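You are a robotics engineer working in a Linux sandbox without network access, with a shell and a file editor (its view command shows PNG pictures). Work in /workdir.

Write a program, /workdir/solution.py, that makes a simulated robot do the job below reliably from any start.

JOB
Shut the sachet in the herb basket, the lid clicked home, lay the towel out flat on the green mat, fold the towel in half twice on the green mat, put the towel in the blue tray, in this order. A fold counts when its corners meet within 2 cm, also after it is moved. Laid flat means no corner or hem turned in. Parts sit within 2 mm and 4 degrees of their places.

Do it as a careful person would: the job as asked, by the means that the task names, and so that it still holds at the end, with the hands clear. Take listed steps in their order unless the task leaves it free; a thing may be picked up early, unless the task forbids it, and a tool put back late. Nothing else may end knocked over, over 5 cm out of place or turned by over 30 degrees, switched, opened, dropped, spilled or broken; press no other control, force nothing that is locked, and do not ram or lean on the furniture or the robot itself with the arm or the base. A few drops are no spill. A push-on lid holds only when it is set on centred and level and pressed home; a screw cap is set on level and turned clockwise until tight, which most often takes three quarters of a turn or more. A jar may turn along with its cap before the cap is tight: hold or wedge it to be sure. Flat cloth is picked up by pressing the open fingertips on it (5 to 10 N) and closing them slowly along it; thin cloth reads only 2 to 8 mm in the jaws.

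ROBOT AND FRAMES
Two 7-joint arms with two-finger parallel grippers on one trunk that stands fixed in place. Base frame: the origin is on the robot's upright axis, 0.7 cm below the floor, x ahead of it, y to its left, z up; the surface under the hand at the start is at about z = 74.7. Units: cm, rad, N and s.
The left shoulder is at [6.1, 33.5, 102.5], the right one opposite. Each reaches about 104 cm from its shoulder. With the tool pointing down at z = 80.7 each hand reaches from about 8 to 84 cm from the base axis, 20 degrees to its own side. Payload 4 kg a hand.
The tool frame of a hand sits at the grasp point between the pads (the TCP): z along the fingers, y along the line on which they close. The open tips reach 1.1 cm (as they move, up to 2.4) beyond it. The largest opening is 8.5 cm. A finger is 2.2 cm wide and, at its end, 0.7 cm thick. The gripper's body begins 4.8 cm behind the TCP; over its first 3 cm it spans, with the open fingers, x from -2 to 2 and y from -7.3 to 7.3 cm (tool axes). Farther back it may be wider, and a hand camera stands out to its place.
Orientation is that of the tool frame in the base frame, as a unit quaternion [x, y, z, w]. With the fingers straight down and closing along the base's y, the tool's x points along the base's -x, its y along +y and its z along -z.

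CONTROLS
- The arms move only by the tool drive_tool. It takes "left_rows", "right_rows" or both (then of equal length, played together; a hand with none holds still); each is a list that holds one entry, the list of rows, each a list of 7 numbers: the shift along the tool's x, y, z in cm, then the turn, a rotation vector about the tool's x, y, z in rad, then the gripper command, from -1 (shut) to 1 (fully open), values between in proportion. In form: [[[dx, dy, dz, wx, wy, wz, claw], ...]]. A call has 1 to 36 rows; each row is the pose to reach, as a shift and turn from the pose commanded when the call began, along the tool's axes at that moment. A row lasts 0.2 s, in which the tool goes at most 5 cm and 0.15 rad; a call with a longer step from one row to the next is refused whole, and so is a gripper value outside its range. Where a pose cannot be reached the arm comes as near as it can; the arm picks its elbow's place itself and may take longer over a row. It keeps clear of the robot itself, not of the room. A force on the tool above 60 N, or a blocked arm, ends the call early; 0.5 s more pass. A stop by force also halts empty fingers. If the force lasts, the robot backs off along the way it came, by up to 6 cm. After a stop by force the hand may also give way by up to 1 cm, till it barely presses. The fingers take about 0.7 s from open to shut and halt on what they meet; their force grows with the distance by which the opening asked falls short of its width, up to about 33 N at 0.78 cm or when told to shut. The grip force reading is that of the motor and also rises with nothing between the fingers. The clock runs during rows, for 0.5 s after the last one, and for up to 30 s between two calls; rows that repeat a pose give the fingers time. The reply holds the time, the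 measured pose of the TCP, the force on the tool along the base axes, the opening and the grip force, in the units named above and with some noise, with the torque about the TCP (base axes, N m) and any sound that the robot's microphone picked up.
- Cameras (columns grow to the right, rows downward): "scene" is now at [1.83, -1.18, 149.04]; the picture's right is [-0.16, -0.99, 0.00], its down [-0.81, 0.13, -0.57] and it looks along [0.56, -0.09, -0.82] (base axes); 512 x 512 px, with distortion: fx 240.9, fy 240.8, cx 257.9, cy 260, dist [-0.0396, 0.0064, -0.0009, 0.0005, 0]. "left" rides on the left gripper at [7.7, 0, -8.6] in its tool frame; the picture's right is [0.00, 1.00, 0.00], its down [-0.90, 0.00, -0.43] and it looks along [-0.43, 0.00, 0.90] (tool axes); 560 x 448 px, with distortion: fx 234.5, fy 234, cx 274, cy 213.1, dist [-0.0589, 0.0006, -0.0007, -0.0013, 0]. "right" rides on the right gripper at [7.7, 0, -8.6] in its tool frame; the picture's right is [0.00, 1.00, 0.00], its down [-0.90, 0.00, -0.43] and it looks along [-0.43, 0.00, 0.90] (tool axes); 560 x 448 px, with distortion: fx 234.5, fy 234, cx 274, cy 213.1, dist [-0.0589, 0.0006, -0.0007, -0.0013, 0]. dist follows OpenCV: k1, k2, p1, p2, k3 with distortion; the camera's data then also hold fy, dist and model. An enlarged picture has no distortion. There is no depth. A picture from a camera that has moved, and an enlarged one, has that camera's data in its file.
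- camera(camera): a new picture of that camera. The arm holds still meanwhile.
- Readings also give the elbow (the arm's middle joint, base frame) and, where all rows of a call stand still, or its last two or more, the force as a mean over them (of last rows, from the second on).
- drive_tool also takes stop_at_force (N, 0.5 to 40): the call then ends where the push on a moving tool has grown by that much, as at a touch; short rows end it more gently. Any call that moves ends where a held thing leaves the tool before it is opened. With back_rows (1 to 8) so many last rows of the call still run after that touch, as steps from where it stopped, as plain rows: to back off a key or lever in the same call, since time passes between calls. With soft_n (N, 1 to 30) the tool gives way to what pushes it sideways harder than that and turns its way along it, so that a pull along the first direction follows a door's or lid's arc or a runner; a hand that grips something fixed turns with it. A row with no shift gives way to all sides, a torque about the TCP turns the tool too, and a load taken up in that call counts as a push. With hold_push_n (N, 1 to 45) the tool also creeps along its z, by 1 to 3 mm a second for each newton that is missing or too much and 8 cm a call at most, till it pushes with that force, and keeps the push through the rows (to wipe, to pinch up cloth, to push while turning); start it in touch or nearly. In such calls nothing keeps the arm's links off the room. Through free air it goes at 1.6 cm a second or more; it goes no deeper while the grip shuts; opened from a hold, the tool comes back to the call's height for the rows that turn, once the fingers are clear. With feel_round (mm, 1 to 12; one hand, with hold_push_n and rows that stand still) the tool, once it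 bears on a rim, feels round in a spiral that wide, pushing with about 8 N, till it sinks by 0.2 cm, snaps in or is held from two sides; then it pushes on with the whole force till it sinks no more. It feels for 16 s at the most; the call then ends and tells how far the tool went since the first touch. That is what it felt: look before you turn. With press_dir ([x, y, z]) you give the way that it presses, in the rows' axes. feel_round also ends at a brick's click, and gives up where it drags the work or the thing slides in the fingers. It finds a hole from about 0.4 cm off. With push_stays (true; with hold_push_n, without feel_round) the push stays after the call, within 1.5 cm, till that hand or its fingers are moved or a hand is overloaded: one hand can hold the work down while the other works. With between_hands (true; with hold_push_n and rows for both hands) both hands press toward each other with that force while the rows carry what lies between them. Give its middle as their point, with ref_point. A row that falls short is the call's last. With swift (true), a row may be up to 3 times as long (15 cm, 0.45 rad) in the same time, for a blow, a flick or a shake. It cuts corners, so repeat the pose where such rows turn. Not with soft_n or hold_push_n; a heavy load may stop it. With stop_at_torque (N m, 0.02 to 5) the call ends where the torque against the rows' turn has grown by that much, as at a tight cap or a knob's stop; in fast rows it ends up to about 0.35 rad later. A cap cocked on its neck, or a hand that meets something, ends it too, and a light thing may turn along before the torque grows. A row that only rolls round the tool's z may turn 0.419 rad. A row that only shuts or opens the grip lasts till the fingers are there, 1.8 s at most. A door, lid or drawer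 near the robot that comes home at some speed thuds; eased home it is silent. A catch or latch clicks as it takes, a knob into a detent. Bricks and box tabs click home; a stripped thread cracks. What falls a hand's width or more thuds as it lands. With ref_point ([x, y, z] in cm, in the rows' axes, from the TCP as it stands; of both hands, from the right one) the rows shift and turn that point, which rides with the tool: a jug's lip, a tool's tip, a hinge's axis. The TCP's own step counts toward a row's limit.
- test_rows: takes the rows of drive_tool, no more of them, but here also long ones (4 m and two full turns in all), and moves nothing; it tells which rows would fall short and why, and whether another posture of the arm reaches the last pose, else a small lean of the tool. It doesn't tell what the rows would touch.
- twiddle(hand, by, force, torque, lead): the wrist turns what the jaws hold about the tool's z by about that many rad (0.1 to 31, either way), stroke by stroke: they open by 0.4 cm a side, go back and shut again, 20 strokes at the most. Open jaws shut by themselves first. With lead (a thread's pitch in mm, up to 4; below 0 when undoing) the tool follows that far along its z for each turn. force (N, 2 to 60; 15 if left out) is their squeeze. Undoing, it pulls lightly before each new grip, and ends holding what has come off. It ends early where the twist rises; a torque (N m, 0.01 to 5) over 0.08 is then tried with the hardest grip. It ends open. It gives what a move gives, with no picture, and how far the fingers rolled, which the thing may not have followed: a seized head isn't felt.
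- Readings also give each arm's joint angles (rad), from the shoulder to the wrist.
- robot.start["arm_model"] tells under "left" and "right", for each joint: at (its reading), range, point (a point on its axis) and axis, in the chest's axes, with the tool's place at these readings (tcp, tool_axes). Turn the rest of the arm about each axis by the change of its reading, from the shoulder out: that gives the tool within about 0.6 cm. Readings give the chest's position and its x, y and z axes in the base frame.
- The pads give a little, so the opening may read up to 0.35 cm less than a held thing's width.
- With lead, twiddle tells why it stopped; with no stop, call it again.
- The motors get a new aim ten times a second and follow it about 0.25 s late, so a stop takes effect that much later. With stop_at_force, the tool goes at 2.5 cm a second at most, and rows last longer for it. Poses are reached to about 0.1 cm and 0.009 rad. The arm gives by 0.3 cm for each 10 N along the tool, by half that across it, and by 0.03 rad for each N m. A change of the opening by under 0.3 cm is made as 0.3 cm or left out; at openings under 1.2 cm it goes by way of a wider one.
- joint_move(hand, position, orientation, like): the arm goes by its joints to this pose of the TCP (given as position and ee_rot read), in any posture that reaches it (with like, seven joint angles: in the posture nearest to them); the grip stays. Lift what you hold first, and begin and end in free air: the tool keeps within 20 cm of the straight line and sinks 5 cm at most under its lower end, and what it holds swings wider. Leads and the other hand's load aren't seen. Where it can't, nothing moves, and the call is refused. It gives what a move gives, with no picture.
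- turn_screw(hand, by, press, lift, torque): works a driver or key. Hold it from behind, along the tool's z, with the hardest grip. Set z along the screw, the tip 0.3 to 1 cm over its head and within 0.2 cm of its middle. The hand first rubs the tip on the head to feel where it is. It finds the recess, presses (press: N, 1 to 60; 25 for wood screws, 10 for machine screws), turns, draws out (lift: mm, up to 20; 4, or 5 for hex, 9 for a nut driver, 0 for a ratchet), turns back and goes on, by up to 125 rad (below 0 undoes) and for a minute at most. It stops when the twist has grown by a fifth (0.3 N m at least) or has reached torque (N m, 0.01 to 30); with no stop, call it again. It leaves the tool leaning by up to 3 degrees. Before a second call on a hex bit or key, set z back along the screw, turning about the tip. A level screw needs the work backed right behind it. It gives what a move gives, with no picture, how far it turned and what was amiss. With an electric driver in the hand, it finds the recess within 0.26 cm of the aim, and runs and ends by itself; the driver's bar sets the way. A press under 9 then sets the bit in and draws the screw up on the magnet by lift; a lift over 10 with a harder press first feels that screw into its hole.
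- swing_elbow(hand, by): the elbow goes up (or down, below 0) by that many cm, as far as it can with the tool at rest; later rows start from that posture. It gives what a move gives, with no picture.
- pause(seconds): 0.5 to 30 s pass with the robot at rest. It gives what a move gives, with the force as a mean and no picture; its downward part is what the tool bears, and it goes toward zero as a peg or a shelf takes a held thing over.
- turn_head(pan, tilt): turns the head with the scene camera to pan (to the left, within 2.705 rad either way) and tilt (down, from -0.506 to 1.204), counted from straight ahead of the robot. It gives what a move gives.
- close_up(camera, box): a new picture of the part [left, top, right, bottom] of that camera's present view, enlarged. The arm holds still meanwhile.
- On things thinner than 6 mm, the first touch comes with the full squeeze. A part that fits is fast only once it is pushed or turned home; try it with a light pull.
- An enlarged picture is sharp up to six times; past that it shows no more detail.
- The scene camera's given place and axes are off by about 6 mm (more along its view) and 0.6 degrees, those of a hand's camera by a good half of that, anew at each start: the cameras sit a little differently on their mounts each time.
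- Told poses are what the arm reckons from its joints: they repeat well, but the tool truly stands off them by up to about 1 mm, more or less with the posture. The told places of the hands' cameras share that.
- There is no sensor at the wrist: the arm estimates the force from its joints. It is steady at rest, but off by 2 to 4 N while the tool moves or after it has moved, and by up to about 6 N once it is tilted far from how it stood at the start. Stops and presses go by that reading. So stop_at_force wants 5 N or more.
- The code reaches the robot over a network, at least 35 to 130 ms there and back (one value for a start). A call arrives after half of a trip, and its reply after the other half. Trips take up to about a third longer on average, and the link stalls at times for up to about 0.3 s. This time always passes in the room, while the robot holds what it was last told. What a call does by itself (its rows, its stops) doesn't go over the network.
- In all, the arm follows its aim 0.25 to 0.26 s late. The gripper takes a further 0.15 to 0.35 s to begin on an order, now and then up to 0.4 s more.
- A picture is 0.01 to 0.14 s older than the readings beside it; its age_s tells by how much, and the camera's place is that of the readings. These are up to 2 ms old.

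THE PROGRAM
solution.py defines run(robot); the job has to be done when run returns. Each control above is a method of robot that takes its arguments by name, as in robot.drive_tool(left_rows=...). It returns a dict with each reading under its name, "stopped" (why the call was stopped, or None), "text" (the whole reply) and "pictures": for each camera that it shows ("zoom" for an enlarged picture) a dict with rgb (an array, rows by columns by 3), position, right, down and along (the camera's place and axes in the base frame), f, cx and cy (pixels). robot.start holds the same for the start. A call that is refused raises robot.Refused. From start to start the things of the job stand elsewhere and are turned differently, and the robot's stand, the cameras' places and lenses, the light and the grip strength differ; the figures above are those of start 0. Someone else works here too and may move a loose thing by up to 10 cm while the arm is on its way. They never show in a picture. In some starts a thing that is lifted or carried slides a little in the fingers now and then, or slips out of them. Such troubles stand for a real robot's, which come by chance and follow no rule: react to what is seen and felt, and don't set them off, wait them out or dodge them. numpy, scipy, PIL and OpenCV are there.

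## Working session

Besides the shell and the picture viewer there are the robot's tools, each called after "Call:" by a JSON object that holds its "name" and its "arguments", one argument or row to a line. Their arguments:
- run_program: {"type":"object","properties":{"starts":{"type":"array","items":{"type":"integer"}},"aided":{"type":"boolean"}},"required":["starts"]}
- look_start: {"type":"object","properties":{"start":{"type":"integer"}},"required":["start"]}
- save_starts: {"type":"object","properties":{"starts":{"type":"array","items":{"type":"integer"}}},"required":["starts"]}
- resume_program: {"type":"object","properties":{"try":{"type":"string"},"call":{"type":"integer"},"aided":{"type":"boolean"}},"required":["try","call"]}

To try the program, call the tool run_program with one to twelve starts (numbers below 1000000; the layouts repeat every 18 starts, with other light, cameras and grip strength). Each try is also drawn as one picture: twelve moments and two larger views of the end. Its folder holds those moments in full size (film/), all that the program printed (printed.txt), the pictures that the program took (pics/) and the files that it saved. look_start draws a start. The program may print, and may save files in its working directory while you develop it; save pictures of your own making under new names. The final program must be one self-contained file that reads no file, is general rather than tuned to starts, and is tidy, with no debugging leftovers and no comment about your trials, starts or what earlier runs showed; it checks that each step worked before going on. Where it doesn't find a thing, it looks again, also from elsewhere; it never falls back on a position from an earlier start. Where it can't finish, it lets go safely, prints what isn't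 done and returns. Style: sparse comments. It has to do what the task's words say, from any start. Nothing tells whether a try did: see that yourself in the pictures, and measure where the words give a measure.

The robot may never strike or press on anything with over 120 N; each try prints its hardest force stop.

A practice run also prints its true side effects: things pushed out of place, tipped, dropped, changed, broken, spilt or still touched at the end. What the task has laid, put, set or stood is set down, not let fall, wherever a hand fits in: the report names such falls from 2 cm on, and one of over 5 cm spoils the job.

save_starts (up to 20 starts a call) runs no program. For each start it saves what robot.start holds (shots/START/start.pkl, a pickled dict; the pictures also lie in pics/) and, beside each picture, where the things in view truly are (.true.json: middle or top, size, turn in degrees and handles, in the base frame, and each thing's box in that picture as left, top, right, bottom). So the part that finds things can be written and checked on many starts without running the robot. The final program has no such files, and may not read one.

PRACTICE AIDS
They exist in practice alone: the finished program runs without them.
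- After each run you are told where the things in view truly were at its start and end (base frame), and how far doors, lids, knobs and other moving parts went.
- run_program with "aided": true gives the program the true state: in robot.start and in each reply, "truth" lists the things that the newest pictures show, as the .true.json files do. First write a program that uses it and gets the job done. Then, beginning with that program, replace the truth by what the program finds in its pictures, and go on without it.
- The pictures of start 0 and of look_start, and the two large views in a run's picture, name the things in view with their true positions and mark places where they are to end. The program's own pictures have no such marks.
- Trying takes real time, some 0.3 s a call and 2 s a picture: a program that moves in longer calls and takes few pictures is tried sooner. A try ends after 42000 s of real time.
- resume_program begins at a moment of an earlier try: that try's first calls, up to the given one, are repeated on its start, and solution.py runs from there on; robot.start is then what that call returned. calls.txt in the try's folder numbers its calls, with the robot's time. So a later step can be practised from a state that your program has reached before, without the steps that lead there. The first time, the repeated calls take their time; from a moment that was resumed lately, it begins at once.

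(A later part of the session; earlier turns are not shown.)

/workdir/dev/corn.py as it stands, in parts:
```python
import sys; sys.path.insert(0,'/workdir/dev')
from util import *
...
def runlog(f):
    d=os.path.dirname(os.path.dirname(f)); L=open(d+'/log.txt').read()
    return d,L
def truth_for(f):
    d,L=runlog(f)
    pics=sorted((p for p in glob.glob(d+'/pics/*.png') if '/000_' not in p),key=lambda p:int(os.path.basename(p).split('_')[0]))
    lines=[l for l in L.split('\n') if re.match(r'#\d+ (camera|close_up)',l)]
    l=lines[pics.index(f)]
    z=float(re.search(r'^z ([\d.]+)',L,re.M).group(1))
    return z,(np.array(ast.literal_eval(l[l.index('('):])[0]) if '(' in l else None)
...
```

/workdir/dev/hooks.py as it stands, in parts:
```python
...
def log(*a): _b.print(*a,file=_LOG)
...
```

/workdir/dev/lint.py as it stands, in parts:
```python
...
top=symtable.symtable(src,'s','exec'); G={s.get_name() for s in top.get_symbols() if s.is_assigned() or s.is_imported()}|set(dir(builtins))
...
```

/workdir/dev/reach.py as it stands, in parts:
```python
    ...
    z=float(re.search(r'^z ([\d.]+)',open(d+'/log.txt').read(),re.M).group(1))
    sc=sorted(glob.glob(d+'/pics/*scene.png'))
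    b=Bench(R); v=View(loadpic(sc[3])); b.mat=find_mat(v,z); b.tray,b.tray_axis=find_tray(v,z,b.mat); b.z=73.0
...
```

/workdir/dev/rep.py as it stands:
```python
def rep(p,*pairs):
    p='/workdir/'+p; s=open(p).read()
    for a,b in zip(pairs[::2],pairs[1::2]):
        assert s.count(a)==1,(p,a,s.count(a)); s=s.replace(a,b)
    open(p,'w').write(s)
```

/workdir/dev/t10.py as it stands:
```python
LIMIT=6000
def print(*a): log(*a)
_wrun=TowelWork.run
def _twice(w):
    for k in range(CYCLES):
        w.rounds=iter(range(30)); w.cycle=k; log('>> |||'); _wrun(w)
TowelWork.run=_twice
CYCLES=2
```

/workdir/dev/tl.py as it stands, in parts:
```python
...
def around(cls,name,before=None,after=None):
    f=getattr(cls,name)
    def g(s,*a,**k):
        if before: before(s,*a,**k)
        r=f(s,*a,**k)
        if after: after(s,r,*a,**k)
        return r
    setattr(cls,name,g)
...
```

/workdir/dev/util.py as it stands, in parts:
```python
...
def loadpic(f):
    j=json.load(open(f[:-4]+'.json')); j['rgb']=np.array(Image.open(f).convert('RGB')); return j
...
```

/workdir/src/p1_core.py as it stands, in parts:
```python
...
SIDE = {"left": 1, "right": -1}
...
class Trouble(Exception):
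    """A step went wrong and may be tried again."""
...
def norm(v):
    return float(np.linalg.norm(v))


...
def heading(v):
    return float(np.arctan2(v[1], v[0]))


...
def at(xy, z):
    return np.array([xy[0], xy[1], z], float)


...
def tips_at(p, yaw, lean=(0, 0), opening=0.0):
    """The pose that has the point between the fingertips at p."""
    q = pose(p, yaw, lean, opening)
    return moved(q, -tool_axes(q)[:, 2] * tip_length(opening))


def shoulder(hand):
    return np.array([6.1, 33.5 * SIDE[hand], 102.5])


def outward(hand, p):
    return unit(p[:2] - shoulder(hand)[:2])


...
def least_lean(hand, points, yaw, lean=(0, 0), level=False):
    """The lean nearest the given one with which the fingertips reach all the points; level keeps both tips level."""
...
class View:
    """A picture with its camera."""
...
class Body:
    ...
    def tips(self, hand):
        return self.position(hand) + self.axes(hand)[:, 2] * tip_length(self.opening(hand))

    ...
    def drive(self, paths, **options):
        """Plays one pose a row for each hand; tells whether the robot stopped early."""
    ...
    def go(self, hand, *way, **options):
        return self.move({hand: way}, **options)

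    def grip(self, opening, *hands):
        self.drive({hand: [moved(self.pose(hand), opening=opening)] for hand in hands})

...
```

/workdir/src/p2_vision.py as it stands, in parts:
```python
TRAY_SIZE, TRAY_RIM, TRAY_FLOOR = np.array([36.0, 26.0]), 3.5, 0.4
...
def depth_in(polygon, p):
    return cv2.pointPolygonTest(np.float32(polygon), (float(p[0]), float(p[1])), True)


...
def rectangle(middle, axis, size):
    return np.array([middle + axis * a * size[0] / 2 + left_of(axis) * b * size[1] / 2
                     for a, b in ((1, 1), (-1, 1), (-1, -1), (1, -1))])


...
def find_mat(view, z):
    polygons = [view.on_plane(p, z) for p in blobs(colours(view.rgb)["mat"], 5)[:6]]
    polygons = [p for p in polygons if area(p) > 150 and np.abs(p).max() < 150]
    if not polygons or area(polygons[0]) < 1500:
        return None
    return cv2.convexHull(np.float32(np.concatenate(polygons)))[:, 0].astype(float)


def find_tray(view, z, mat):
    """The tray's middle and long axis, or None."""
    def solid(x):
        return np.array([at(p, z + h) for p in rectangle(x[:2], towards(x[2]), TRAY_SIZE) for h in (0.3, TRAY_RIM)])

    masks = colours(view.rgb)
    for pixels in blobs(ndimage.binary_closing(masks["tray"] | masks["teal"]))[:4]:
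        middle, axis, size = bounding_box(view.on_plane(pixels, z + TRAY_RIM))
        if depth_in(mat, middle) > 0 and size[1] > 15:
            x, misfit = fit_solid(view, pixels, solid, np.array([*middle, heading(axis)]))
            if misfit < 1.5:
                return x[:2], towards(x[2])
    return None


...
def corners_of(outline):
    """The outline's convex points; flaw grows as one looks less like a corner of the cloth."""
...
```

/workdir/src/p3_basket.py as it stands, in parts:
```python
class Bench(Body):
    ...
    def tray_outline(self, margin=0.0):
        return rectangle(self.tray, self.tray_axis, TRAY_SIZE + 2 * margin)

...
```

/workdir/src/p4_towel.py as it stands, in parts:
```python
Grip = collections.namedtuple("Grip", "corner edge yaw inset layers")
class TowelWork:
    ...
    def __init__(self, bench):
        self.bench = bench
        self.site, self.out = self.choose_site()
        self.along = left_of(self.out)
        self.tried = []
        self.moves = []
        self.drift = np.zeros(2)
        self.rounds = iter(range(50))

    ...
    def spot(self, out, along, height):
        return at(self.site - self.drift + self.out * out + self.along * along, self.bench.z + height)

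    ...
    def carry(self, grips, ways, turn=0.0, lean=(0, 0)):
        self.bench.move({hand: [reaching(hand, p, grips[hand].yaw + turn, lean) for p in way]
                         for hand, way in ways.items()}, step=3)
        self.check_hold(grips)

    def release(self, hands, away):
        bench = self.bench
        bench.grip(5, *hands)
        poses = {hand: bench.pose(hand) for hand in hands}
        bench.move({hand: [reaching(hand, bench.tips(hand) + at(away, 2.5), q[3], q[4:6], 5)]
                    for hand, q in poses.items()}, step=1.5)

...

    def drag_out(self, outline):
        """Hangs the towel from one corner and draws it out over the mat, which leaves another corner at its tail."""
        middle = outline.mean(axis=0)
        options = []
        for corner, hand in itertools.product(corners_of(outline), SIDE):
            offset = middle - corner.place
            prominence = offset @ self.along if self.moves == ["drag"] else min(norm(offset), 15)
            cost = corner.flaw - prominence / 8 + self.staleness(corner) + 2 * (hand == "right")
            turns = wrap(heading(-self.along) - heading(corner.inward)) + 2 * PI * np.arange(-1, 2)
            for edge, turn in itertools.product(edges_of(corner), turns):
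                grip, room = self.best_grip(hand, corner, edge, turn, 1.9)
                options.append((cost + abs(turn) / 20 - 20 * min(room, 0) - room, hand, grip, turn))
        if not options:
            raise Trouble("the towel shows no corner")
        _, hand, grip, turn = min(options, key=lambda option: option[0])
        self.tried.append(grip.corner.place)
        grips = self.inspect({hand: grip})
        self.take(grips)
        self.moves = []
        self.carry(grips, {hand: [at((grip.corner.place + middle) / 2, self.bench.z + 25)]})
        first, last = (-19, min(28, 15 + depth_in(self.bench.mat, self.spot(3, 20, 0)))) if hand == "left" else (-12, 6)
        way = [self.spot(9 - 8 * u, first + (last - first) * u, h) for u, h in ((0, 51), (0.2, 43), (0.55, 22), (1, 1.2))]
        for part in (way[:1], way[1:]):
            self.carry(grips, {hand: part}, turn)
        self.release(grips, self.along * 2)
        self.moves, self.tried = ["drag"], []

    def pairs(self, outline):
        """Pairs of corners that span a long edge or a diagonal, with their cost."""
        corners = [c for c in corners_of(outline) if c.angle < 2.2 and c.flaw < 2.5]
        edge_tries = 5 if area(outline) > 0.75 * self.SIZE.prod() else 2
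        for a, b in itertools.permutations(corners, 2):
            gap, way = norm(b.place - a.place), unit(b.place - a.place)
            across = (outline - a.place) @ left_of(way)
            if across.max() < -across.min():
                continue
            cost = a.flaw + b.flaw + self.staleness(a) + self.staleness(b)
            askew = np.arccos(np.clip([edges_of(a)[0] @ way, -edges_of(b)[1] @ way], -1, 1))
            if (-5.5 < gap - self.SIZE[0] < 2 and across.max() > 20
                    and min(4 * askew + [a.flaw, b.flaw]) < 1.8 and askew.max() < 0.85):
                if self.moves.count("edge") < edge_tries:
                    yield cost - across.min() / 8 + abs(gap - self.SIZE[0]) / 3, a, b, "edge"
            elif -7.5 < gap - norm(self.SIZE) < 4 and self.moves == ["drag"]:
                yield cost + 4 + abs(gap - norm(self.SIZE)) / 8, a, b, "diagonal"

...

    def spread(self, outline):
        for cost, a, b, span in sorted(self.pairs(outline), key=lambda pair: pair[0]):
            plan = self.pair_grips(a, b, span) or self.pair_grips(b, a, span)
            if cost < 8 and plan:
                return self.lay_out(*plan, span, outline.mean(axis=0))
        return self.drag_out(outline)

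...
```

```bash
cd /workdir && cp -r src dev/src_ctx8a && cat > /tmp/e.py <<'EOF'
from rep import rep
rep('src/p2_vision.py','if depth_in(mat, middle) > 0 and size[1] > 15:','if depth_in(mat, middle) > -10 and size[1] > 15:')
rep('src/p4_towel.py',
'iter(range(50))','iter(range(70))',
'''    def drag_out(self, outline):''','''    def free_corners(self, outline):
        """The corners that can be pinched without catching the tray's wall."""
        return [c for c in corners_of(outline) if depth_in(self.bench.tray_outline(2), c.place) < 0
                and depth_in(self.bench.tray_outline(3), c.place + 3 * c.inward) < 0]

    def fetch(self, outline):
        """Pinches the towel well away from its edges, the tray's wall and the basket, and brings it to the site."""
        bench = self.bench
        places = ((a + b) / 2 for a, b in itertools.combinations(outline[::15], 2))
        place = max(places, key=lambda p: min(depth_in(outline, p), abs(depth_in(bench.tray_outline(), p)) - 3,
                                              norm(p - bench.basket[:2]) - 8))
        hand = min(SIDE, key=lambda hand: norm(place - shoulder(hand)[:2]))
        yaw = heading(outward(hand, place))
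        lean = least_lean(hand, [at(place, bench.z + h) for h in (0, 14)], yaw)
        bench.go(hand, *(tips_at(at(place, bench.z + h), yaw, lean, 6) for h in (14, 6)))
        bench.go(hand, tips_at(at(place, bench.z), yaw, lean, 6), step=0.4, stop_at_force=7)
        bench.drive({hand: [tips_at(bench.tips(hand), yaw, lean, opening) for opening in np.arange(5.6, 1.3, -0.4)]})
        bench.grip(0, hand)
        grips = {hand: Grip(None, None, yaw, 0, 1)}
        self.moves, self.tried = [], []
        self.carry(grips, {hand: [at(place, bench.z + h) for h in (20, 40)]})
        self.carry(grips, {hand: [self.spot(0, -12, 40), self.spot(0, 4, 3)]})
        self.release(grips, self.along * 2)

    def drag_out(self, outline):''',
'''        options = []
        for corner, hand in itertools.product(corners_of(outline), SIDE):
            offset = middle - corner.place
            prominence = offset @ self.along if self.moves == ["drag"] else min(norm(offset), 15)
''','''        drawn = {("drag",): self.along, ("drag", "diagonal"): self.out}.get(tuple(self.moves))
        options = []
        for corner, hand in itertools.product(self.free_corners(outline), SIDE):
            offset = middle - corner.place
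            prominence = min(norm(offset), 15) if drawn is None else offset @ drawn
''',
'''        if not options:
            raise Trouble("the towel shows no corner")
''','',
'corners = [c for c in corners_of(outline) if c.angle < 2.2','corners = [c for c in self.free_corners(outline) if c.angle < 2.2',
'''    def spread(self, outline):
''','''    def spread(self, outline):
        if not self.free_corners(outline):
            return self.fetch(outline)
''')
EOF
PYTHONPATH=dev python3 /tmp/e.py
cat >> dev/t10.py <<'EOF'
around(TowelWork,'fetch',lambda w,o:log('>> fetch'))
EOF
cat > /tmp/s.py <<'EOF'
import sys; sys.path.insert(0,'/workdir/dev')
from corn import *
# how near the tray were the corners that got pinched in first cycles?
for d in sorted(glob.glob('runs/06[48]_*')+glob.glob('runs/052_*')):
    L=open(d+'/log.txt').read(); z=float(re.search(r'^z ([\d.]+)',L,re.M).group(1))
    sc=sorted(glob.glob(d+'/pics/*scene.png')); v=View(loadpic(sc[3])); mat=find_mat(v,z); t,a=find_tray(v,z,mat); T=rectangle(t,a,TRAY_SIZE)
    o=[]
    for l in L.split('\n'):
        if l.startswith('K '): break
        if re.match(r'#\d+ (camera|close_up)',l) and '(' in l: C=np.array(ast.literal_eval(l[l.index('('):])[0])
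        if l.startswith('>> open'): o.append(-max(depth_in(T,c) for c in C))
    print(d[5:],round(min(o),1),end='; ')
EOF
python3 /tmp/s.py; grep -B12 -m1 -A2 'out of reach' runs/068_start66/log.txt | cut -c1-220 | tail -8
```

```text
052_start0 9.4; 052_start1 3.9; 052_start10 3.2; 052_start11 11.0; 052_start2 9.0; 052_start3 2.7; 052_start4 4.7; 052_start5 6.2; 052_start6 5.7; 052_start7 10.7; 052_start8 10.2; 052_start9 11.3; 064_start48 5.0; 064_start49 8.1; 064_start50 9.1; 064_start51 2.0; 064_start52 12.0; 064_start53 8.4; 064_start54 8.6; 064_start55 5.4; 064_start56 5.8; 064_start57 5.0; 064_start58 5.1; 064_start59 6.5; 068_start60 9.2; 068_start61 8.3; 068_start62 10.1; 068_start63 6.8; 068_start64 2.8; 068_start65 2.4; 068_start66 9.8; 068_start67 6.4; 068_start68 5.1; 068_start69 7.9; 068_start70 10.2; 068_start71 7.1; site [52. 12.] -0.1
#241 camera scene ([[48.9, -40.6, 75.4], [49.5, -39.1, 75.6], [49.9, -40.0, 76.1], [49.5, -39.9, 76.9]], 0.26, 78.8)
#242 close_up scene ([[48.9, -40.6, 75.4], [49.5, -39.1, 75.6], [49.9, -40.0, 76.1], [49.5, -39.9, 76.9]], 0.26, 78.8)
>> T (1.5 0.6 0.2)(0.6 1.0 0.7)(0.7 0.6 1.5) max 1.6 top 4.4 [21.5 16.1]
>> open 0.26 top 4.4 area 0.27 true [1.76 1.63 1.1  0.9 ]
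#243 t=499.5 | L [51.28, -35.38, 85.72] F[0.2, 0.0, 0.5] o=4.91 g=0.1 left hand out of reach, approached as far as the arm can: row 21 (row 21: joint 4 at its end (1 is at the shoulder); short by 2.0 cm and 0.035 rad)
#244 t=500.3 | L [51.32, -35.56, 85.75] F[-0.1, -0.3, 0.5] o=4.91 g=0.0 left hand out of reach, approached as far as the arm can: row 1 (row 1: joint 4 at its end (1 is at the shoulder); short by 0.9 cm and 0.017 rad)
a move ended early: out of reach; trying again
```

```bash
cd /workdir && grep -h '"left": target.corner.place' runs/064_start48/solution.py runs/068_start60/solution.py; cat > dev/f2.py <<'EOF'
import glob,re,sys,ast,numpy as np
np.set_printoptions(precision=2,suppress=True,linewidth=200)
for r in sys.argv[1:]:
    R=[]
    for f in sorted(glob.glob(f'runs/{r}_*/log.txt')):
        L=open(f).read().split('\n'); st=None
        for i,l in enumerate(L):
            if re.match(r'#\d+ (camera|close_up)',l) and '(' in l: C=np.array(ast.literal_eval(l[l.index('('):])[0])[:,:2]
            if l.startswith('K '): K=ast.literal_eval(l[2:])
            if l.startswith('>> F1'): st=1; C1=C[K]; P=[]; E={}
            if st==1 and l.startswith('corner'):
                k=int(l.split()[2]); E[l.split()[1]]=C[k]+np.array([float(x) for x in re.search(r'err \[(.*?)\]',l).group(1).split()])
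            if st==1 and l.startswith('>> o '):
                P=[np.array(ast.literal_eval(re.search(r'L (\[.*?\])',x).group(1)))[:2] for x in L[i-1:i+3] if '| L' in x]
            if st==1 and l.startswith('>> F2'):
                st=None; w=C1[1]-C1[0]; w/=np.linalg.norm(w); C2=C[K]
                R.append([(E['left']-C1[0])@w,(E['right']-C1[1])@w,(C1[2]-C1[1])@w,(P[0]-C1[0])@w,(P[1]-C1[1])@w,(C2[0]-P[1])@w,(C2[1]-C1[1])@w,(C2[0]-C2[1])@w])
    print(r,'seenL seenR K2 held end K0-end K1shift top'); print(np.mean(R,0),np.std(R,0),sep='\n')
EOF
python3 dev/f2.py 053 064 068
```

```text
        self.fold({"left": grip}, {"left": target.corner.place + 0.2 * target.edge}, way, 13, 2.8, 0.5)
        self.fold({"left": grip}, {"left": target.corner.place - 0.5 * way}, way, 13, 2.8, 0.5)
053 seenL seenR K2 held end K0-end K1shift top
[-0.03  0.22  0.34  2.52 -1.96  1.99  0.01  0.02]
[0.19 0.31 0.24 0.16 0.34 0.16 0.15 0.29]
064 seenL seenR K2 held end K0-end K1shift top
[-0.23  0.37  0.27  2.37 -1.96  1.89 -0.03 -0.04]
[0.09 0.29 0.28 0.1  0.28 0.2  0.2  0.27]
068 seenL seenR K2 held end K0-end K1shift top
[-0.22  0.54  0.32  2.35 -2.31  2.   -0.19 -0.13]
[0.17 0.28 0.29 0.18 0.28 0.22 0.12 0.46]
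```

```bash
cd /workdir && PYTHONPATH=dev python3 -c "
from rep import rep
rep('src/p4_towel.py','(1.25, 0.45)','(1.05, 0.25)','target.corner.place - 0.5 * way','target.corner.place - 0.7 * way')"
cat > dev/sum2.sh <<'EOF'
#!/bin/bash
/workdir/dev/sum.sh $1 | sed -E 's/F1 \([^]]*\]/F1/g; s/F2 (\([^)]*\))* max ([0-9.]+) top[^]]*\]/F2:\2/g; s/T (\([^)]*\))* max ([0-9.]+) top[^]]*\]/T:\2/g; s/J (\([^)]*\))* /J/g; s/; trying again//g; s/the towel //g' | cut -c1-900
EOF
chmod +x dev/sum2.sh; dev/mk.sh dev/tl.py dev/t1.py dev/t10.py
```

```text
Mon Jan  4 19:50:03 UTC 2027
```

Call:
{"name": "run_program", "arguments": {
  "starts": [72,73,74,75,76,77,79,80,82,83,85,86],
  "aided": true
}}

```text
start 72: the program ran to its end; ended at 628 s after 322 calls; force stops 0; side effects: none; picture: runs/069_start72/film.png
truly, at the start (base frame, cm): herb sachet middle [60.9, -36.9, 75.3], turned -93.0 degrees; basket lid middle [61.1, -29.1, 75.0], turned -93.0 degrees; towel middle [52.4, 12.3, 75.7], its own corners [[62.6, 17.8, 76.3], [58.8, 6.2, 73.6], [58.5, 8.3, 74.2], [40.7, 23.3, 73.6]], 26% lying open; green mat top [67.2, -9.8, 73.3], turned -93.0 degrees; return tray top [48.0, -36.0, 73.7], turned -93.0 degrees; blue tray middle [48.0, -36.0, 75.0], turned -93.0 degrees; herb basket middle [60.8, -44.3, 75.9], turned -93.0 degrees
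truly, at the end (base frame, cm): basket lid middle [61.1, -44.4, 78.7], turned -92.0 degrees; towel middle [44.6, -33.5, 74.9], its own corners [[54.2, -39.1, 75.1], [54.0, -40.6, 75.3], [53.5, -39.9, 74.0], [54.3, -39.9, 74.4]], 26% lying open; green mat top [67.2, -9.8, 73.3], turned -93.0 degrees; return tray top [48.0, -36.0, 73.7], turned -93.0 degrees; blue tray middle [48.0, -36.0, 75.0], turned -93.0 degrees; herb basket middle [61.1, -44.4, 75.9], turned -92.0 degrees

start 73: the program ran to its end; ended at 776 s after 355 calls; force stops 0; side effects: none; picture: runs/069_start73/film.png
truly, at the start (base frame, cm): herb sachet middle [33.9, -28.2, 75.8], turned 101.0 degrees; basket lid middle [35.7, -35.8, 75.5], turned 101.0 degrees; towel middle [43.0, 25.1, 75.9], its own corners [[53.8, 22.5, 74.2], [47.9, 16.4, 74.1], [45.1, 18.1, 75.6], [43.7, 36.5, 74.1]], 27% lying open; green mat top [61.9, -2.5, 73.8], turned -92.0 degrees; return tray top [46.7, -25.9, 74.2], turned 101.0 degrees; blue tray middle [46.7, -25.9, 75.5], turned 101.0 degrees; herb basket middle [32.3, -21.0, 76.4], turned 101.0 degrees
truly, at the end (base frame, cm): basket lid middle [32.5, -20.8, 79.1], turned 101.0 degrees; towel middle [50.4, -27.0, 75.3], its own corners [[39.3, -23.2, 74.8], [40.1, -22.7, 74.5], [40.4, -23.0, 76.7], [39.0, -22.7, 75.4]], 26% lying open; green mat top [61.9, -2.5, 73.8], turned -92.0 degrees; return tray top [46.7, -25.9, 74.2], turned 101.0 degrees; herb basket middle [32.5, -20.8, 76.4], turned 102.0 degrees; blue tray middle [46.7, -25.9, 75.5], turned 101.0 degrees; pump head middle [54.6, -80.0, 80.6], turned -92.0 degrees

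start 74: the program ran to its end; ended at 629 s after 295 calls; force stops 0; side effects: none; picture: runs/069_start74/film.png
truly, at the start (base frame, cm): herb sachet middle [55.7, -39.2, 76.3], turned -91.0 degrees; basket lid middle [55.6, -31.4, 76.0], turned -91.0 degrees; towel middle [41.4, 19.9, 76.4], its own corners [[53.0, 18.3, 74.7], [46.6, 11.0, 74.6], [43.9, 13.1, 77.1], [40.5, 34.1, 74.6]], 27% lying open; green mat top [61.2, -12.0, 74.3], turned -91.0 degrees; return tray top [42.7, -38.6, 74.7], turned -91.0 degrees; blue tray middle [42.7, -38.6, 76.0], turned -91.0 degrees; herb basket middle [55.7, -46.6, 76.9], turned -91.0 degrees
truly, at the end (base frame, cm): basket lid middle [55.8, -46.2, 79.6], turned -91.0 degrees; towel middle [38.1, -37.0, 75.9], its own corners [[47.4, -43.7, 75.0], [48.2, -42.3, 75.4], [48.1, -43.2, 75.9], [47.5, -43.6, 76.9]], 26% lying open; green mat top [61.2, -12.0, 74.3], turned -91.0 degrees; return tray top [42.7, -38.7, 74.7], turned -91.0 degrees; blue tray middle [42.7, -38.7, 76.0], turned -91.0 degrees; herb basket middle [55.8, -46.2, 76.9], turned -94.0 degrees

start 75: the program ran to its end; ended at 930 s after 437 calls; force stops 0; side effects: none; picture: runs/069_start75/film.png
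truly, at the start (base frame, cm): herb sachet middle [73.7, -31.0, 76.1], turned -76.0 degrees; basket lid middle [71.6, -23.4, 75.8], turned -76.0 degrees; towel middle [51.8, 21.3, 76.2], its own corners [[63.2, 22.2, 74.4], [58.4, 14.2, 74.4], [55.8, 15.3, 76.0], [49.5, 33.3, 74.3]], 27% lying open; green mat top [71.9, -3.3, 74.1], turned -76.0 degrees; return tray top [61.0, -33.8, 74.5], turned -76.0 degrees
truly, at the end (base frame, cm): basket lid middle [75.9, -38.1, 79.4], turned -76.0 degrees; towel middle [57.5, -30.8, 75.7], its own corners [[47.0, -25.8, 76.8], [46.6, -26.6, 75.7], [47.0, -27.0, 75.3], [47.2, -26.2, 74.7]], 26% lying open; green mat top [71.9, -3.3, 74.1], turned -76.0 degrees; return tray top [61.0, -33.8, 74.5], turned -76.0 degrees; blue tray middle [61.0, -33.8, 75.8], turned -76.0 degrees

start 76: the program ran to its end; ended at 1124 s after 524 calls; force stops 0; side effects: none; picture: runs/069_start76/film.png
truly, at the start (base frame, cm): herb sachet middle [60.4, -33.5, 76.2], turned -103.0 degrees; basket lid middle [62.0, -25.9, 76.0], turned -103.0 degrees; towel middle [59.0, 21.9, 76.5], its own corners [[70.1, 23.7, 76.5], [65.2, 14.4, 74.5], [65.2, 15.7, 75.1], [53.0, 33.9, 74.5]], 25% lying open; green mat top [71.5, -8.1, 74.2], turned -103.0 degrees; return tray top [47.8, -30.3, 74.6], turned -103.0 degrees; blue tray middle [47.8, -30.3, 76.0], turned -103.0 degrees; herb basket middle [58.9, -40.8, 76.8], turned -103.0 degrees
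truly, at the end (base frame, cm): basket lid middle [59.1, -40.8, 79.6], turned -104.0 degrees; towel middle [44.7, -27.3, 75.8], its own corners [[52.5, -35.6, 75.4], [51.7, -35.9, 74.9], [51.4, -36.4, 76.7], [53.2, -36.2, 75.9]], 26% lying open; green mat top [71.5, -8.1, 74.2], turned -103.0 degrees; return tray top [47.8, -30.3, 74.6], turned -103.0 degrees; blue tray middle [47.8, -30.3, 76.0], turned -103.0 degrees; herb basket middle [59.1, -40.8, 76.8], turned -103.0 degrees; knurled nut middle [50.7, -78.8, 83.3], turned -103.0 degrees; pump head middle [49.7, -82.9, 81.0], turned -103.0 degrees

start 77: the program ran to its end; ended at 844 s after 412 calls; force stops 0; side effects: none; picture: runs/069_start77/film.png
truly, at the start (base frame, cm): herb sachet middle [65.0, -36.1, 75.1], turned -7.0 degrees; basket lid middle [57.3, -35.3, 74.8], turned -7.0 degrees; towel middle [41.6, 4.1, 75.4], its own corners [[51.3, 8.1, 74.0], [48.9, -1.1, 73.4], [48.0, 0.7, 76.1], [35.2, 16.4, 73.7]], 24% lying open; green mat top [70.6, -17.7, 73.1], turned -76.0 degrees; return tray top [63.2, -48.9, 73.5], turned -7.0 degrees; blue tray middle [63.2, -48.9, 74.8], turned -7.0 degrees; herb basket middle [72.4, -36.8, 75.7], turned -7.0 degrees
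truly, at the end (base frame, cm): basket lid middle [72.7, -36.7, 78.4], turned -7.0 degrees; towel middle [59.2, -50.8, 74.7], its own corners [[51.4, -59.8, 74.9], [51.7, -59.7, 75.8], [51.9, -59.1, 73.8], [52.3, -59.9, 74.0]], 26% lying open; green mat top [70.6, -17.7, 73.1], turned -76.0 degrees; return tray top [63.2, -48.9, 73.5], turned -7.0 degrees; blue tray middle [63.2, -48.9, 74.8], turned -7.0 degrees

start 79: the program ran to its end; ended at 856 s after 406 calls; force stops 0; side effects: none; picture: runs/069_start79/film.png
truly, at the start (base frame, cm): herb sachet middle [67.3, -38.3, 76.1], turned -97.0 degrees; basket lid middle [68.0, -30.5, 75.8], turned -97.0 degrees; towel middle [52.1, 21.5, 76.3], its own corners [[63.2, 23.1, 74.4], [58.0, 14.1, 74.4], [57.4, 16.6, 79.0], [47.1, 34.4, 74.4]], 26% lying open; green mat top [67.0, -8.7, 74.1], turned -85.0 degrees; return tray top [54.4, -36.5, 74.5], turned -97.0 degrees; knurled nut middle [69.4, -82.4, 83.2], turned -85.0 degrees; pump head middle [69.8, -86.5, 80.9], turned -85.0 degrees; knurled nut middle [70.8, -89.1, 83.2], turned -85.0 degrees; herb basket middle [66.6, -45.7, 76.7], turned -97.0 degrees; blue tray middle [54.4, -36.5, 75.8], turned -97.0 degrees
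truly, at the end (base frame, cm): basket lid middle [67.4, -45.8, 79.5], turned -96.0 degrees; towel middle [50.9, -33.8, 75.7], its own corners [[58.8, -41.6, 74.8], [60.2, -40.4, 74.9], [59.9, -41.7, 75.3], [60.0, -41.6, 76.4]], 26% lying open; green mat top [67.0, -8.7, 74.1], turned -85.0 degrees; return tray top [54.4, -36.5, 74.5], turned -97.0 degrees; blue tray middle [54.4, -36.5, 75.8], turned -97.0 degrees; herb basket middle [67.4, -45.8, 76.7], turned -97.0 degrees

start 80: the program ran to its end; ended at 808 s after 426 calls; force stops 0; side effects: none; picture: runs/069_start80/film.png
truly, at the start (base frame, cm): herb sachet middle [67.6, -42.3, 75.4], turned -80.0 degrees; basket lid middle [66.0, -34.7, 75.2], turned -80.0 degrees; towel middle [49.1, 15.5, 75.5], its own corners [[60.3, 15.7, 74.2], [55.6, 8.0, 73.7], [52.5, 8.4, 76.2], [45.9, 29.6, 73.7]], 27% lying open; green mat top [67.6, -14.5, 73.4], turned -80.0 degrees; return tray top [54.8, -44.3, 73.8], turned -80.0 degrees; blue tray middle [54.8, -44.3, 75.2], turned -80.0 degrees; herb basket middle [69.2, -49.5, 76.0], turned -80.0 degrees
truly, at the end (base frame, cm): basket lid middle [69.9, -49.5, 78.8], turned -80.0 degrees; towel middle [52.6, -40.4, 75.1], its own corners [[41.3, -36.4, 75.5], [41.6, -36.7, 76.2], [42.4, -36.1, 74.1], [41.9, -37.0, 74.5]], 25% lying open; green mat top [67.6, -14.5, 73.4], turned -80.0 degrees; return tray top [54.8, -44.4, 73.8], turned -80.0 degrees; blue tray middle [54.8, -44.4, 75.2], turned -80.0 degrees

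start 82: the program ran to its end; ended at 657 s after 325 calls; force stops 0; side effects: none; picture: runs/069_start82/film.png
truly, at the start (base frame, cm): herb sachet middle [68.1, -17.1, 75.6], turned -79.0 degrees; basket lid middle [66.4, -9.5, 75.4], turned -79.0 degrees; towel middle [49.7, 31.7, 75.9], its own corners [[61.1, 35.8, 73.9], [57.0, 25.4, 73.9], [54.9, 27.5, 75.7], [44.2, 45.5, 73.9]], 26% lying open; green mat top [67.7, 10.6, 73.6], turned -79.0 degrees; return tray top [55.3, -19.4, 74.0], turned -79.0 degrees; blue tray middle [55.3, -19.4, 75.4], turned -79.0 degrees; herb basket middle [69.8, -24.3, 76.2], turned -79.0 degrees
truly, at the end (base frame, cm): basket lid middle [70.0, -24.5, 79.0], turned -71.0 degrees; towel middle [52.5, -16.1, 75.3], its own corners [[41.9, -12.0, 74.3], [41.3, -12.8, 74.6], [41.4, -12.0, 75.2], [41.7, -12.6, 75.9]], 26% lying open; green mat top [67.7, 10.6, 73.6], turned -79.0 degrees; return tray top [55.4, -19.4, 74.0], turned -79.0 degrees

start 83: the program ran to its end; ended at 686 s after 334 calls; force stops 0; side effects: none; picture: runs/069_start83/film.png
truly, at the start (base frame, cm): herb sachet middle [51.7, -45.1, 75.9], turned -167.0 degrees; basket lid middle [59.3, -43.2, 75.7], turned -167.0 degrees; towel middle [46.3, 14.5, 76.2], its own corners [[56.4, 17.2, 76.1], [52.5, 8.0, 74.2], [53.3, 10.6, 75.1], [37.1, 27.1, 74.2]], 24% lying open; green mat top [61.7, -6.3, 74.0], turned -86.0 degrees; return tray top [49.1, -32.3, 74.3], turned -167.0 degrees; blue tray middle [49.1, -32.3, 75.7], turned -167.0 degrees; herb basket middle [44.5, -46.9, 76.5], turned -167.0 degrees
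truly, at the end (base frame, cm): basket lid middle [44.7, -46.9, 79.3], turned -163.0 degrees; towel middle [50.1, -28.3, 75.5], its own corners [[46.0, -39.4, 74.8], [45.3, -38.4, 74.6], [45.4, -38.1, 76.7], [46.0, -39.8, 75.3]], 26% lying open; green mat top [61.7, -6.3, 74.0], turned -86.0 degrees; return tray top [49.1, -32.3, 74.3], turned -167.0 degrees; herb basket middle [44.7, -46.9, 76.5], turned -167.0 degrees; blue tray middle [49.1, -32.3, 75.7], turned -167.0 degrees

start 85: the program ran to its end; ended at 608 s after 297 calls; force stops 0; side effects: none; picture: runs/069_start85/film.png
truly, at the start (base frame, cm): herb sachet middle [68.4, -33.6, 76.1], turned -80.0 degrees; basket lid middle [66.9, -25.9, 75.8], turned -80.0 degrees; towel middle [50.2, 15.4, 76.2], its own corners [[62.0, 16.5, 74.4], [57.1, 8.3, 74.4], [53.9, 9.2, 75.7], [47.0, 27.8, 74.4]], 28% lying open; green mat top [68.5, -5.8, 74.1], turned -80.0 degrees; return tray top [55.6, -35.6, 74.5], turned -80.0 degrees; blue tray middle [55.6, -35.6, 75.8], turned -80.0 degrees
truly, at the end (base frame, cm): basket lid middle [70.3, -40.9, 79.4], turned -80.0 degrees; towel middle [52.3, -32.3, 75.6], its own corners [[41.5, -27.4, 76.0], [42.5, -27.3, 76.9], [42.4, -27.5, 74.8], [41.4, -27.9, 75.0]], 26% lying open; green mat top [68.5, -5.8, 74.1], turned -80.0 degrees; return tray top [55.6, -35.6, 74.5], turned -80.0 degrees; blue tray middle [55.6, -35.6, 75.8], turned -80.0 degrees

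start 86: the program ran to its end; ended at 592 s after 298 calls; force stops 0; side effects: none; picture: runs/069_start86/film.png
truly, at the start (base frame, cm): herb sachet middle [60.2, -30.2, 76.0], turned -85.0 degrees; basket lid middle [59.3, -22.4, 75.8], turned -85.0 degrees; towel middle [38.9, 26.6, 76.3], its own corners [[48.9, 31.5, 77.5], [45.5, 20.4, 74.3], [45.3, 23.4, 75.8], [30.2, 37.5, 74.5]], 26% lying open; green mat top [62.9, -2.6, 74.0], turned -85.0 degrees; return tray top [47.2, -31.0, 74.4], turned -85.0 degrees; blue tray middle [47.2, -31.0, 75.8], turned -85.0 degrees; herb basket middle [61.0, -37.6, 76.6], turned -85.0 degrees
truly, at the end (base frame, cm): basket lid middle [61.8, -37.5, 79.4], turned -86.0 degrees; towel middle [45.4, -27.3, 75.6], its own corners [[35.5, -21.5, 74.7], [34.9, -22.7, 75.2], [35.2, -21.4, 75.2], [35.3, -21.5, 76.4]], 26% lying open; green mat top [62.9, -2.6, 74.0], turned -85.0 degrees; return tray top [47.2, -31.0, 74.4], turned -85.0 degrees; blue tray middle [47.2, -31.0, 75.8], turned -85.0 degrees; herb basket middle [61.8, -37.5, 76.6], turned -84.0 degrees
```

```bash
cd /workdir && dev/sum2.sh 069; python3 dev/corr.py 069
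```

```text
72: ||| [0.26] l3 [0.58] l3 r1 [0.6] l2 r1 [0.93] l3 r0 [1.0] o 0.39 0.45 F1 o 0.64 F2:1.3 J1.3 J1.2 o 1.48 T:1.6 ||| T:1.6 [0.26] fetch [0.21] l1+16.1 [0.26] l0+11.6 [0.4] l0 [0.44] l0 r2 [0.67] l1 r2 [0.99] o 0.45 0.39 F1 o 0.76 F2:1.4 J1.4 J1.5 o 1.43 T:1.5 
73: ||| [0.27] l2+9.7 [0.37] l0 a move ended early: out of reach [0.19] l1+8.7 [0.56] l1 [0.5] l1 r3 [0.69] l1 r2 [1.0] o 0.4 0.43 F1 SLIP o 0.71 F2:1.5 J1.5 J1.5 o 1.52 T:1.2 ||| T:1.2 [0.26] fetch [0.23] l1+16.1 [0.3] l2+11.5 a move ended early: out of reach [0.18] l1+6.0 [0.43] l3+4.8 [0.58] l3+10.1 r1+3.4 [0.64] l3 r0 [1.0] o 0.43 0.43 F1 o 0.68 F2:1.4 J1.4 J1.2 o 1.49 T:1.4 
74: ||| [0.27] l2+9.9 [0.4] l0 [0.45] l0 r2+4.7 [0.7] l0 r3 [1.0] o 0.44 0.54 F1 o 0.71 F2:1.7 J1.7 J1.8 o 1.5 T:2.5 ||| T:2.5 [0.27] fetch [0.22] l2+12.2 [0.37] l2 [0.43] l2 r0 [0.62] l3 r0 [0.99] o 0.44 0.65 F1 o 0.71 F2:1.0 J1.0 J0.8 o 1.43 T:1.6 
75: ||| [0.27] l2+10.1 [0.43] l0 [0.48] l0 r2 [0.69] l0 r3 [1.0] o 0.56 0.48 F1 o 0.84 F2:1.6 J1.6 J1.0 o 1.12 the fingers missed a layer of T:1.4 [0.26] l3+13.7 [0.4] l2 [0.45] l2 r0 [0.69] l3 r0 [1.0] o 0.56 0.28 F1 o 0.72 F2:1.5 J1.5 J1.4 o 1.36 T:1.6 ||| T:1.6 [0.26] fetch [0.23] l0+14.3 [0.44] l1 [0.43] l1 r3+6.3 [0.53] l0 [0.5] l0 r2 [0.62] l0 r3 [1.0] o 0.56 0.6 F1 o 0.76 F2:1.0 J1.0 J1.1 o 1.36 T:1.2 
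76: ||| [0.25] l3 [0.45] l3 r1 [0.52] l3 [0.44] l3 r1 [0.39] l1+6.6 [0.41] l3 [0.45] l1 [0.3] l2 [0.37] l0+9.7 [0.53] l2 [0.51] l2 r0 [0.64] l3 [0.45] l1 [0.62] l1 r3 [0.7] l1 r2 [0.98] o 0.44 0.44 F1 o 0.71 F2:1.1 J1.1 J1.1 o 1.51 T:1.8 ||| T:1.8 [0.26] fetch [0.23] l2 [0.48] l0 [0.39] l2 [0.34] l2 r0 [0.53] l3+2.3 [0.42] l1+4.5 [0.35] l3+6.4 [0.44] l3+5.3 r1 [0.67] l2 r1 [0.99] o 0.71 0.44 F1 o 0.71 F2:1.5 J1.5 J1.4 o 1.51 T:1.8 
77: ||| [0.24] l0 [0.4] l2 [0.43] l2 r0 [0.68] l2 r1 [1.0] o 0.4 0.52 F1 o 0.72 F2:1.2 J1.2 J0.9 o 1.4 T:1.5 ||| T:1.5 [0.26] fetch [0.2] l2 [0.5] l2 r0 [0.6] l2 r1 [0.48] l2 r1 [0.47] l0 [0.41] l3+12.1 [0.41] l0 [0.54] l0 r2 [0.6] l1+2.2 [0.54] l1 r3 [0.69] l1 r2 [1.0] o 0.4 0.52 F1 o 0.68 F2:1.2 J1.2 J1.2 o 1.4 T:0.9 
79: ||| [0.26] l0+3.1 [0.43] l0 r2 [0.59] l3+3.3 [0.4] l3 r1 [0.5] l2 [0.43] l2 r0 [0.58] l2 r1 [0.93] l3 r0 [1.0] l2 r1 [1.0] o 0.4 0.43 F1 o 0.82 F2:1.1 J1.1 J0.9 o 1.58 T:1.6 ||| T:1.6 [0.26] fetch [0.22] l1+14.9 [0.27] l1+13.0 [0.26] l2+18.4 [0.49] l3 [0.46] l3 r1 [0.68] l3 r0 [1.0] o 0.43 0.4 F1 o 0.82 F2:1.5 J1.5 J1.4 o 1.58 T:1.8 
80: ||| [0.27] l2+9.7 [0.46] l2 r0 EMPTY [0.46] MOVED [0.46] l3+15.8 [0.45] l1 [0.59] l1 r3+3.2 [0.61] l0+3.8 [0.37] l2+6.6 [0.42] l2+6.1 r0 [0.56] l1 [0.47] l0 r3+3.8 [0.96] l1 r2 [1.0] o 0.44 0.39 F1 o 0.65 F2:1.4 J1.4 J0.9 o 1.48 T:1.7 ||| T:1.7 [0.26] fetch [0.21] l1 [0.39] l0 r2 [0.71] l1 r2 [1.0] o 0.39 0.39 F1 o 0.73 F2:1.2 J1.2 J0.9 o 1.48 T:1.1 
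82: the lid didn't click ||| [0.26] l0 [0.39] l0 r2 [0.62] l0 r3 [1.0] o 0.57 0.4 F1 o 0.63 F2:1.0 J1.0 J1.0 o 1.41 T:1.6 ||| T:1.6 [0.26] fetch [0.24] l0+5.3 [0.42] l2+6.1 [0.43] l2+6.5 r0 [0.59] l3 r0 [0.98] l2 r1 [1.0] o 0.57 0.48 F1 o 0.63 F2:1.0 J1.0 J0.8 o 1.41 T:1.0 
83: ||| [0.24] l3 [0.37] l1+6.4 [0.37] l3 [0.44] l3 r1 EMPTY [0.43] l1 [0.48] l1 r3 [0.72] l1 r2 [1.0] o 0.45 0.45 F1 o 0.77 F2:0.9 J0.9 J0.9 o 1.57 T:1.0 ||| T:1.0 [0.26] fetch [0.2] l2+7.9 [0.37] l3 [0.5] l3 r1 [0.66] l2 r1 [0.99] o 0.45 0.59 F1 o 0.73 F2:1.2 J1.2 J1.2 o 1.57 T:1.8 
85: ||| [0.28] l2+10.0 [0.45] l0 [0.42] l0 r2 [0.53] l0 r3 [0.98] o 0.52 0.52 F1 o 0.64 F2:1.8 J1.8 J1.3 o 1.32 T:1.9 ||| T:1.9 [0.26] fetch [0.24] l3+11.9 [0.28] l0 [0.47] l0 r2 [0.63] l1 r2 [0.99] o 0.69 0.48 F1 o 0.97 F2:1.3 J1.3 J1.4 o 1.27 T:1.3 
86: ||| [0.26] l3 [0.42] l3 r1 [0.71] l2 r1 [1.0] o 0.43 0.43 F1 o 0.71 F2:0.6 J0.6 J0.6 o 1.53 T:0.7 ||| T:0.7 [0.26] fetch [0.21] l3 [0.26] l1+10.1 [0.43] l3 [0.58] l3 r1 [0.67] l3 r0 [1.0] o 0.43 0.32 F1 o 0.76 F2:1.3 J1.3 J2.2 o 1.36 T:1.3 
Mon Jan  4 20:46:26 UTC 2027
069_start72  L(-0.2  1.1) R( 0.9  0.2) | S( 0.1  0.3) D(-0.4  1.3) top( 0.6 -0.6) 1.3 | S( 0.4  0.8) D( 0.1  1.6) top( 0.2 -0.6) 1.6
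069_start72  L( 1.0  1.6) R( 0.2 -1.0) | S( 0.1 -0.7) D( 1.3  0.6) top(-0.2 -0.8) 1.4 | S( 0.0  0.8) D( 1.5  0.2) top(-0.7  0.5) 1.5
069_start73  L(-0.1  1.2) R( 0.6  0.1) | S( 0.4  0.2) D( 0.3  1.3) top(-0.6 -1.0) 1.5 | S( 0.3  1.2) D( 0.0  0.3) top(-0.4  0.6) 1.2
069_start73  L(-0.5  1.0) R( 1.4  0.2) | S( 0.5  0.2) D(-0.7  1.2) top( 0.6 -0.8) 1.4 | S( 0.3  0.9) D(-0.6  1.3) top( 0.4 -0.2) 1.4
069_start74  L( 1.7  1.3) R( 1.8 -0.2) | S( 1.7 -0.3) D( 1.1  0.8) top( 0.1 -0.7) 1.7 | S( 2.0 -0.1) D( 1.8  1.3) top(-0.5 -0.4) 2.5
069_start74  L(-0.1  1.0) R( 0.6 -0.3) | S( 0.7 -0.2) D( 0.0  1.0) top( 0.1 -0.5) 1.0 | S( 1.4  0.8) D( 0.4  0.6) top( 0.1  0.1) 1.6
069_start75  L( 1.1  1.0) R( 0.0  0.1) | S(-0.1  0.1) D( 0.4  1.6) top(-0.0 -0.8) 1.6 | S(-0.6 -0.3) D( 0.0  1.4) top(-0.7 -0.8) 1.4
069_start75  L( 0.1  1.1) R( 1.0 -0.1) | S( 1.1 -0.1) D( 0.0  0.7) top(-0.1 -1.0) 1.5 | S( 1.3  0.9) D(-0.3  0.3) top( 0.4  0.6) 1.6
069_start75  L( 1.6  1.3) R( 0.8 -0.0) | S( 0.8 -0.1) D( 0.4  0.8) top(-0.0 -0.7) 1.0 | S( 0.7  0.4) D( 0.6  0.6) top(-0.4  0.1) 1.2
069_start76  L( 0.2  1.4) R( 0.4  0.1) | S( 0.2  0.1) D( 0.4  1.1) top(-0.6 -0.7) 1.1 | S( 0.1  1.1) D( 0.7  0.5) top(-1.2 -0.0) 1.8
069_start76  L(-0.1  0.5) R( 1.1 -0.2) | S( 0.1 -0.2) D( 0.2  1.5) top(-0.5 -1.2) 1.5 | S( 0.5  0.7) D( 0.6  1.7) top(-0.6 -0.2) 1.8
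069_start77  L( 0.3  1.1) R( 1.2  0.9) | S( 0.5  0.9) D( 0.0  0.5) top(-0.1 -0.2) 1.2 | S( 0.6  1.0) D( 0.3  0.9) top(-0.4 -0.1) 1.5
069_start77  L( 0.2  1.0) R( 0.4  0.3) | S( 0.3  0.3) D( 0.3  1.2) top(-0.4 -0.5) 1.2 | S( 0.5  0.8) D(-0.3  0.2) top(-0.1  0.6) 0.9
069_start79  L( 0.6  1.3) R( 1.1  0.5) | S( 0.3  0.5) D( 0.3  0.5) top( 0.3  0.4) 1.1 | S( 0.5  1.2) D( 1.0  0.5) top(-0.3  0.9) 1.6
069_start79  L( 0.1  1.5) R( 1.0  0.2) | S( 1.0  0.3) D(-0.1  0.0) top(-0.1 -0.6) 1.5 | S( 1.3  1.3) D(-0.1 -0.1) top( 0.1  1.2) 1.8
069_start80  L(-0.7  1.2) R(-0.4  0.4) | S(-0.5  0.3) D(-0.7  1.1) top( 0.4 -0.1) 1.4 | S(-0.4  0.9) D(-0.6  1.7) top( 0.2 -0.1) 1.7
069_start80  L(-0.1  1.1) R( 0.2 -0.5) | S( 0.4 -0.4) D( 0.4  1.2) top(-0.2 -0.6) 1.2 | S( 0.8  0.7) D(-0.4  0.2) top( 0.4  0.9) 1.1
069_start82  L( 0.7  1.2) R( 0.6  0.5) | S( 0.5  0.4) D(-0.1  0.8) top(-0.2 -0.3) 1.0 | S( 0.1 -0.5) D(-0.1  0.2) top(-1.0  0.2) 1.6
069_start82  L(-0.3  1.0) R( 0.5  0.2) | S( 0.4  0.2) D(-0.4  0.9) top( 0.7 -0.1) 1.0 | S( 0.7  0.7) D(-0.7  0.2) top( 0.6  0.3) 1.0
069_start83  L(-0.3  0.9) R( 0.2 -0.2) | S(-0.0 -0.1) D(-0.1  0.9) top(-0.3 -0.6) 0.9 | S( 0.3  1.0) D( 0.0  0.5) top(-0.2  0.5) 1.0
069_start83  L(-0.3  0.9) R( 1.0 -0.2) | S( 0.2 -0.1) D(-0.2  1.2) top( 0.1 -1.1) 1.2 | S( 0.5  1.1) D( 0.2  1.8) top( 0.2 -0.3) 1.8
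069_start85  L( 1.5  1.1) R( 0.4  0.3) | S( 0.1  0.2) D( 0.8  1.6) top(-0.1 -0.7) 1.8 | S( 0.2  0.7) D( 0.7  1.7) top(-0.2 -0.3) 1.9
069_start85  L(-0.2  0.6) R( 0.2 -0.3) | S( 0.2 -0.2) D( 0.3  1.3) top(-0.3 -1.2) 1.3 | S( 0.2  1.1) D(-0.1  1.0) top(-0.2 -0.1) 1.3
069_start86  L(-0.0  1.4) R( 1.3 -0.2) | S( 0.4 -0.1) D(-0.1  0.4) top( 0.2 -0.5) 0.6 | S(-0.1 -0.2) D( 0.2  0.7) top(-0.4 -0.3) 0.7
069_start86  L( 0.1  1.5) R( 1.2 -0.1) | S( 1.2 -0.0) D(-0.1  0.3) top( 0.2 -0.7) 1.3 | S( 1.1  0.7) D(-0.1  0.1) top(-0.0  0.2) 1.3
```

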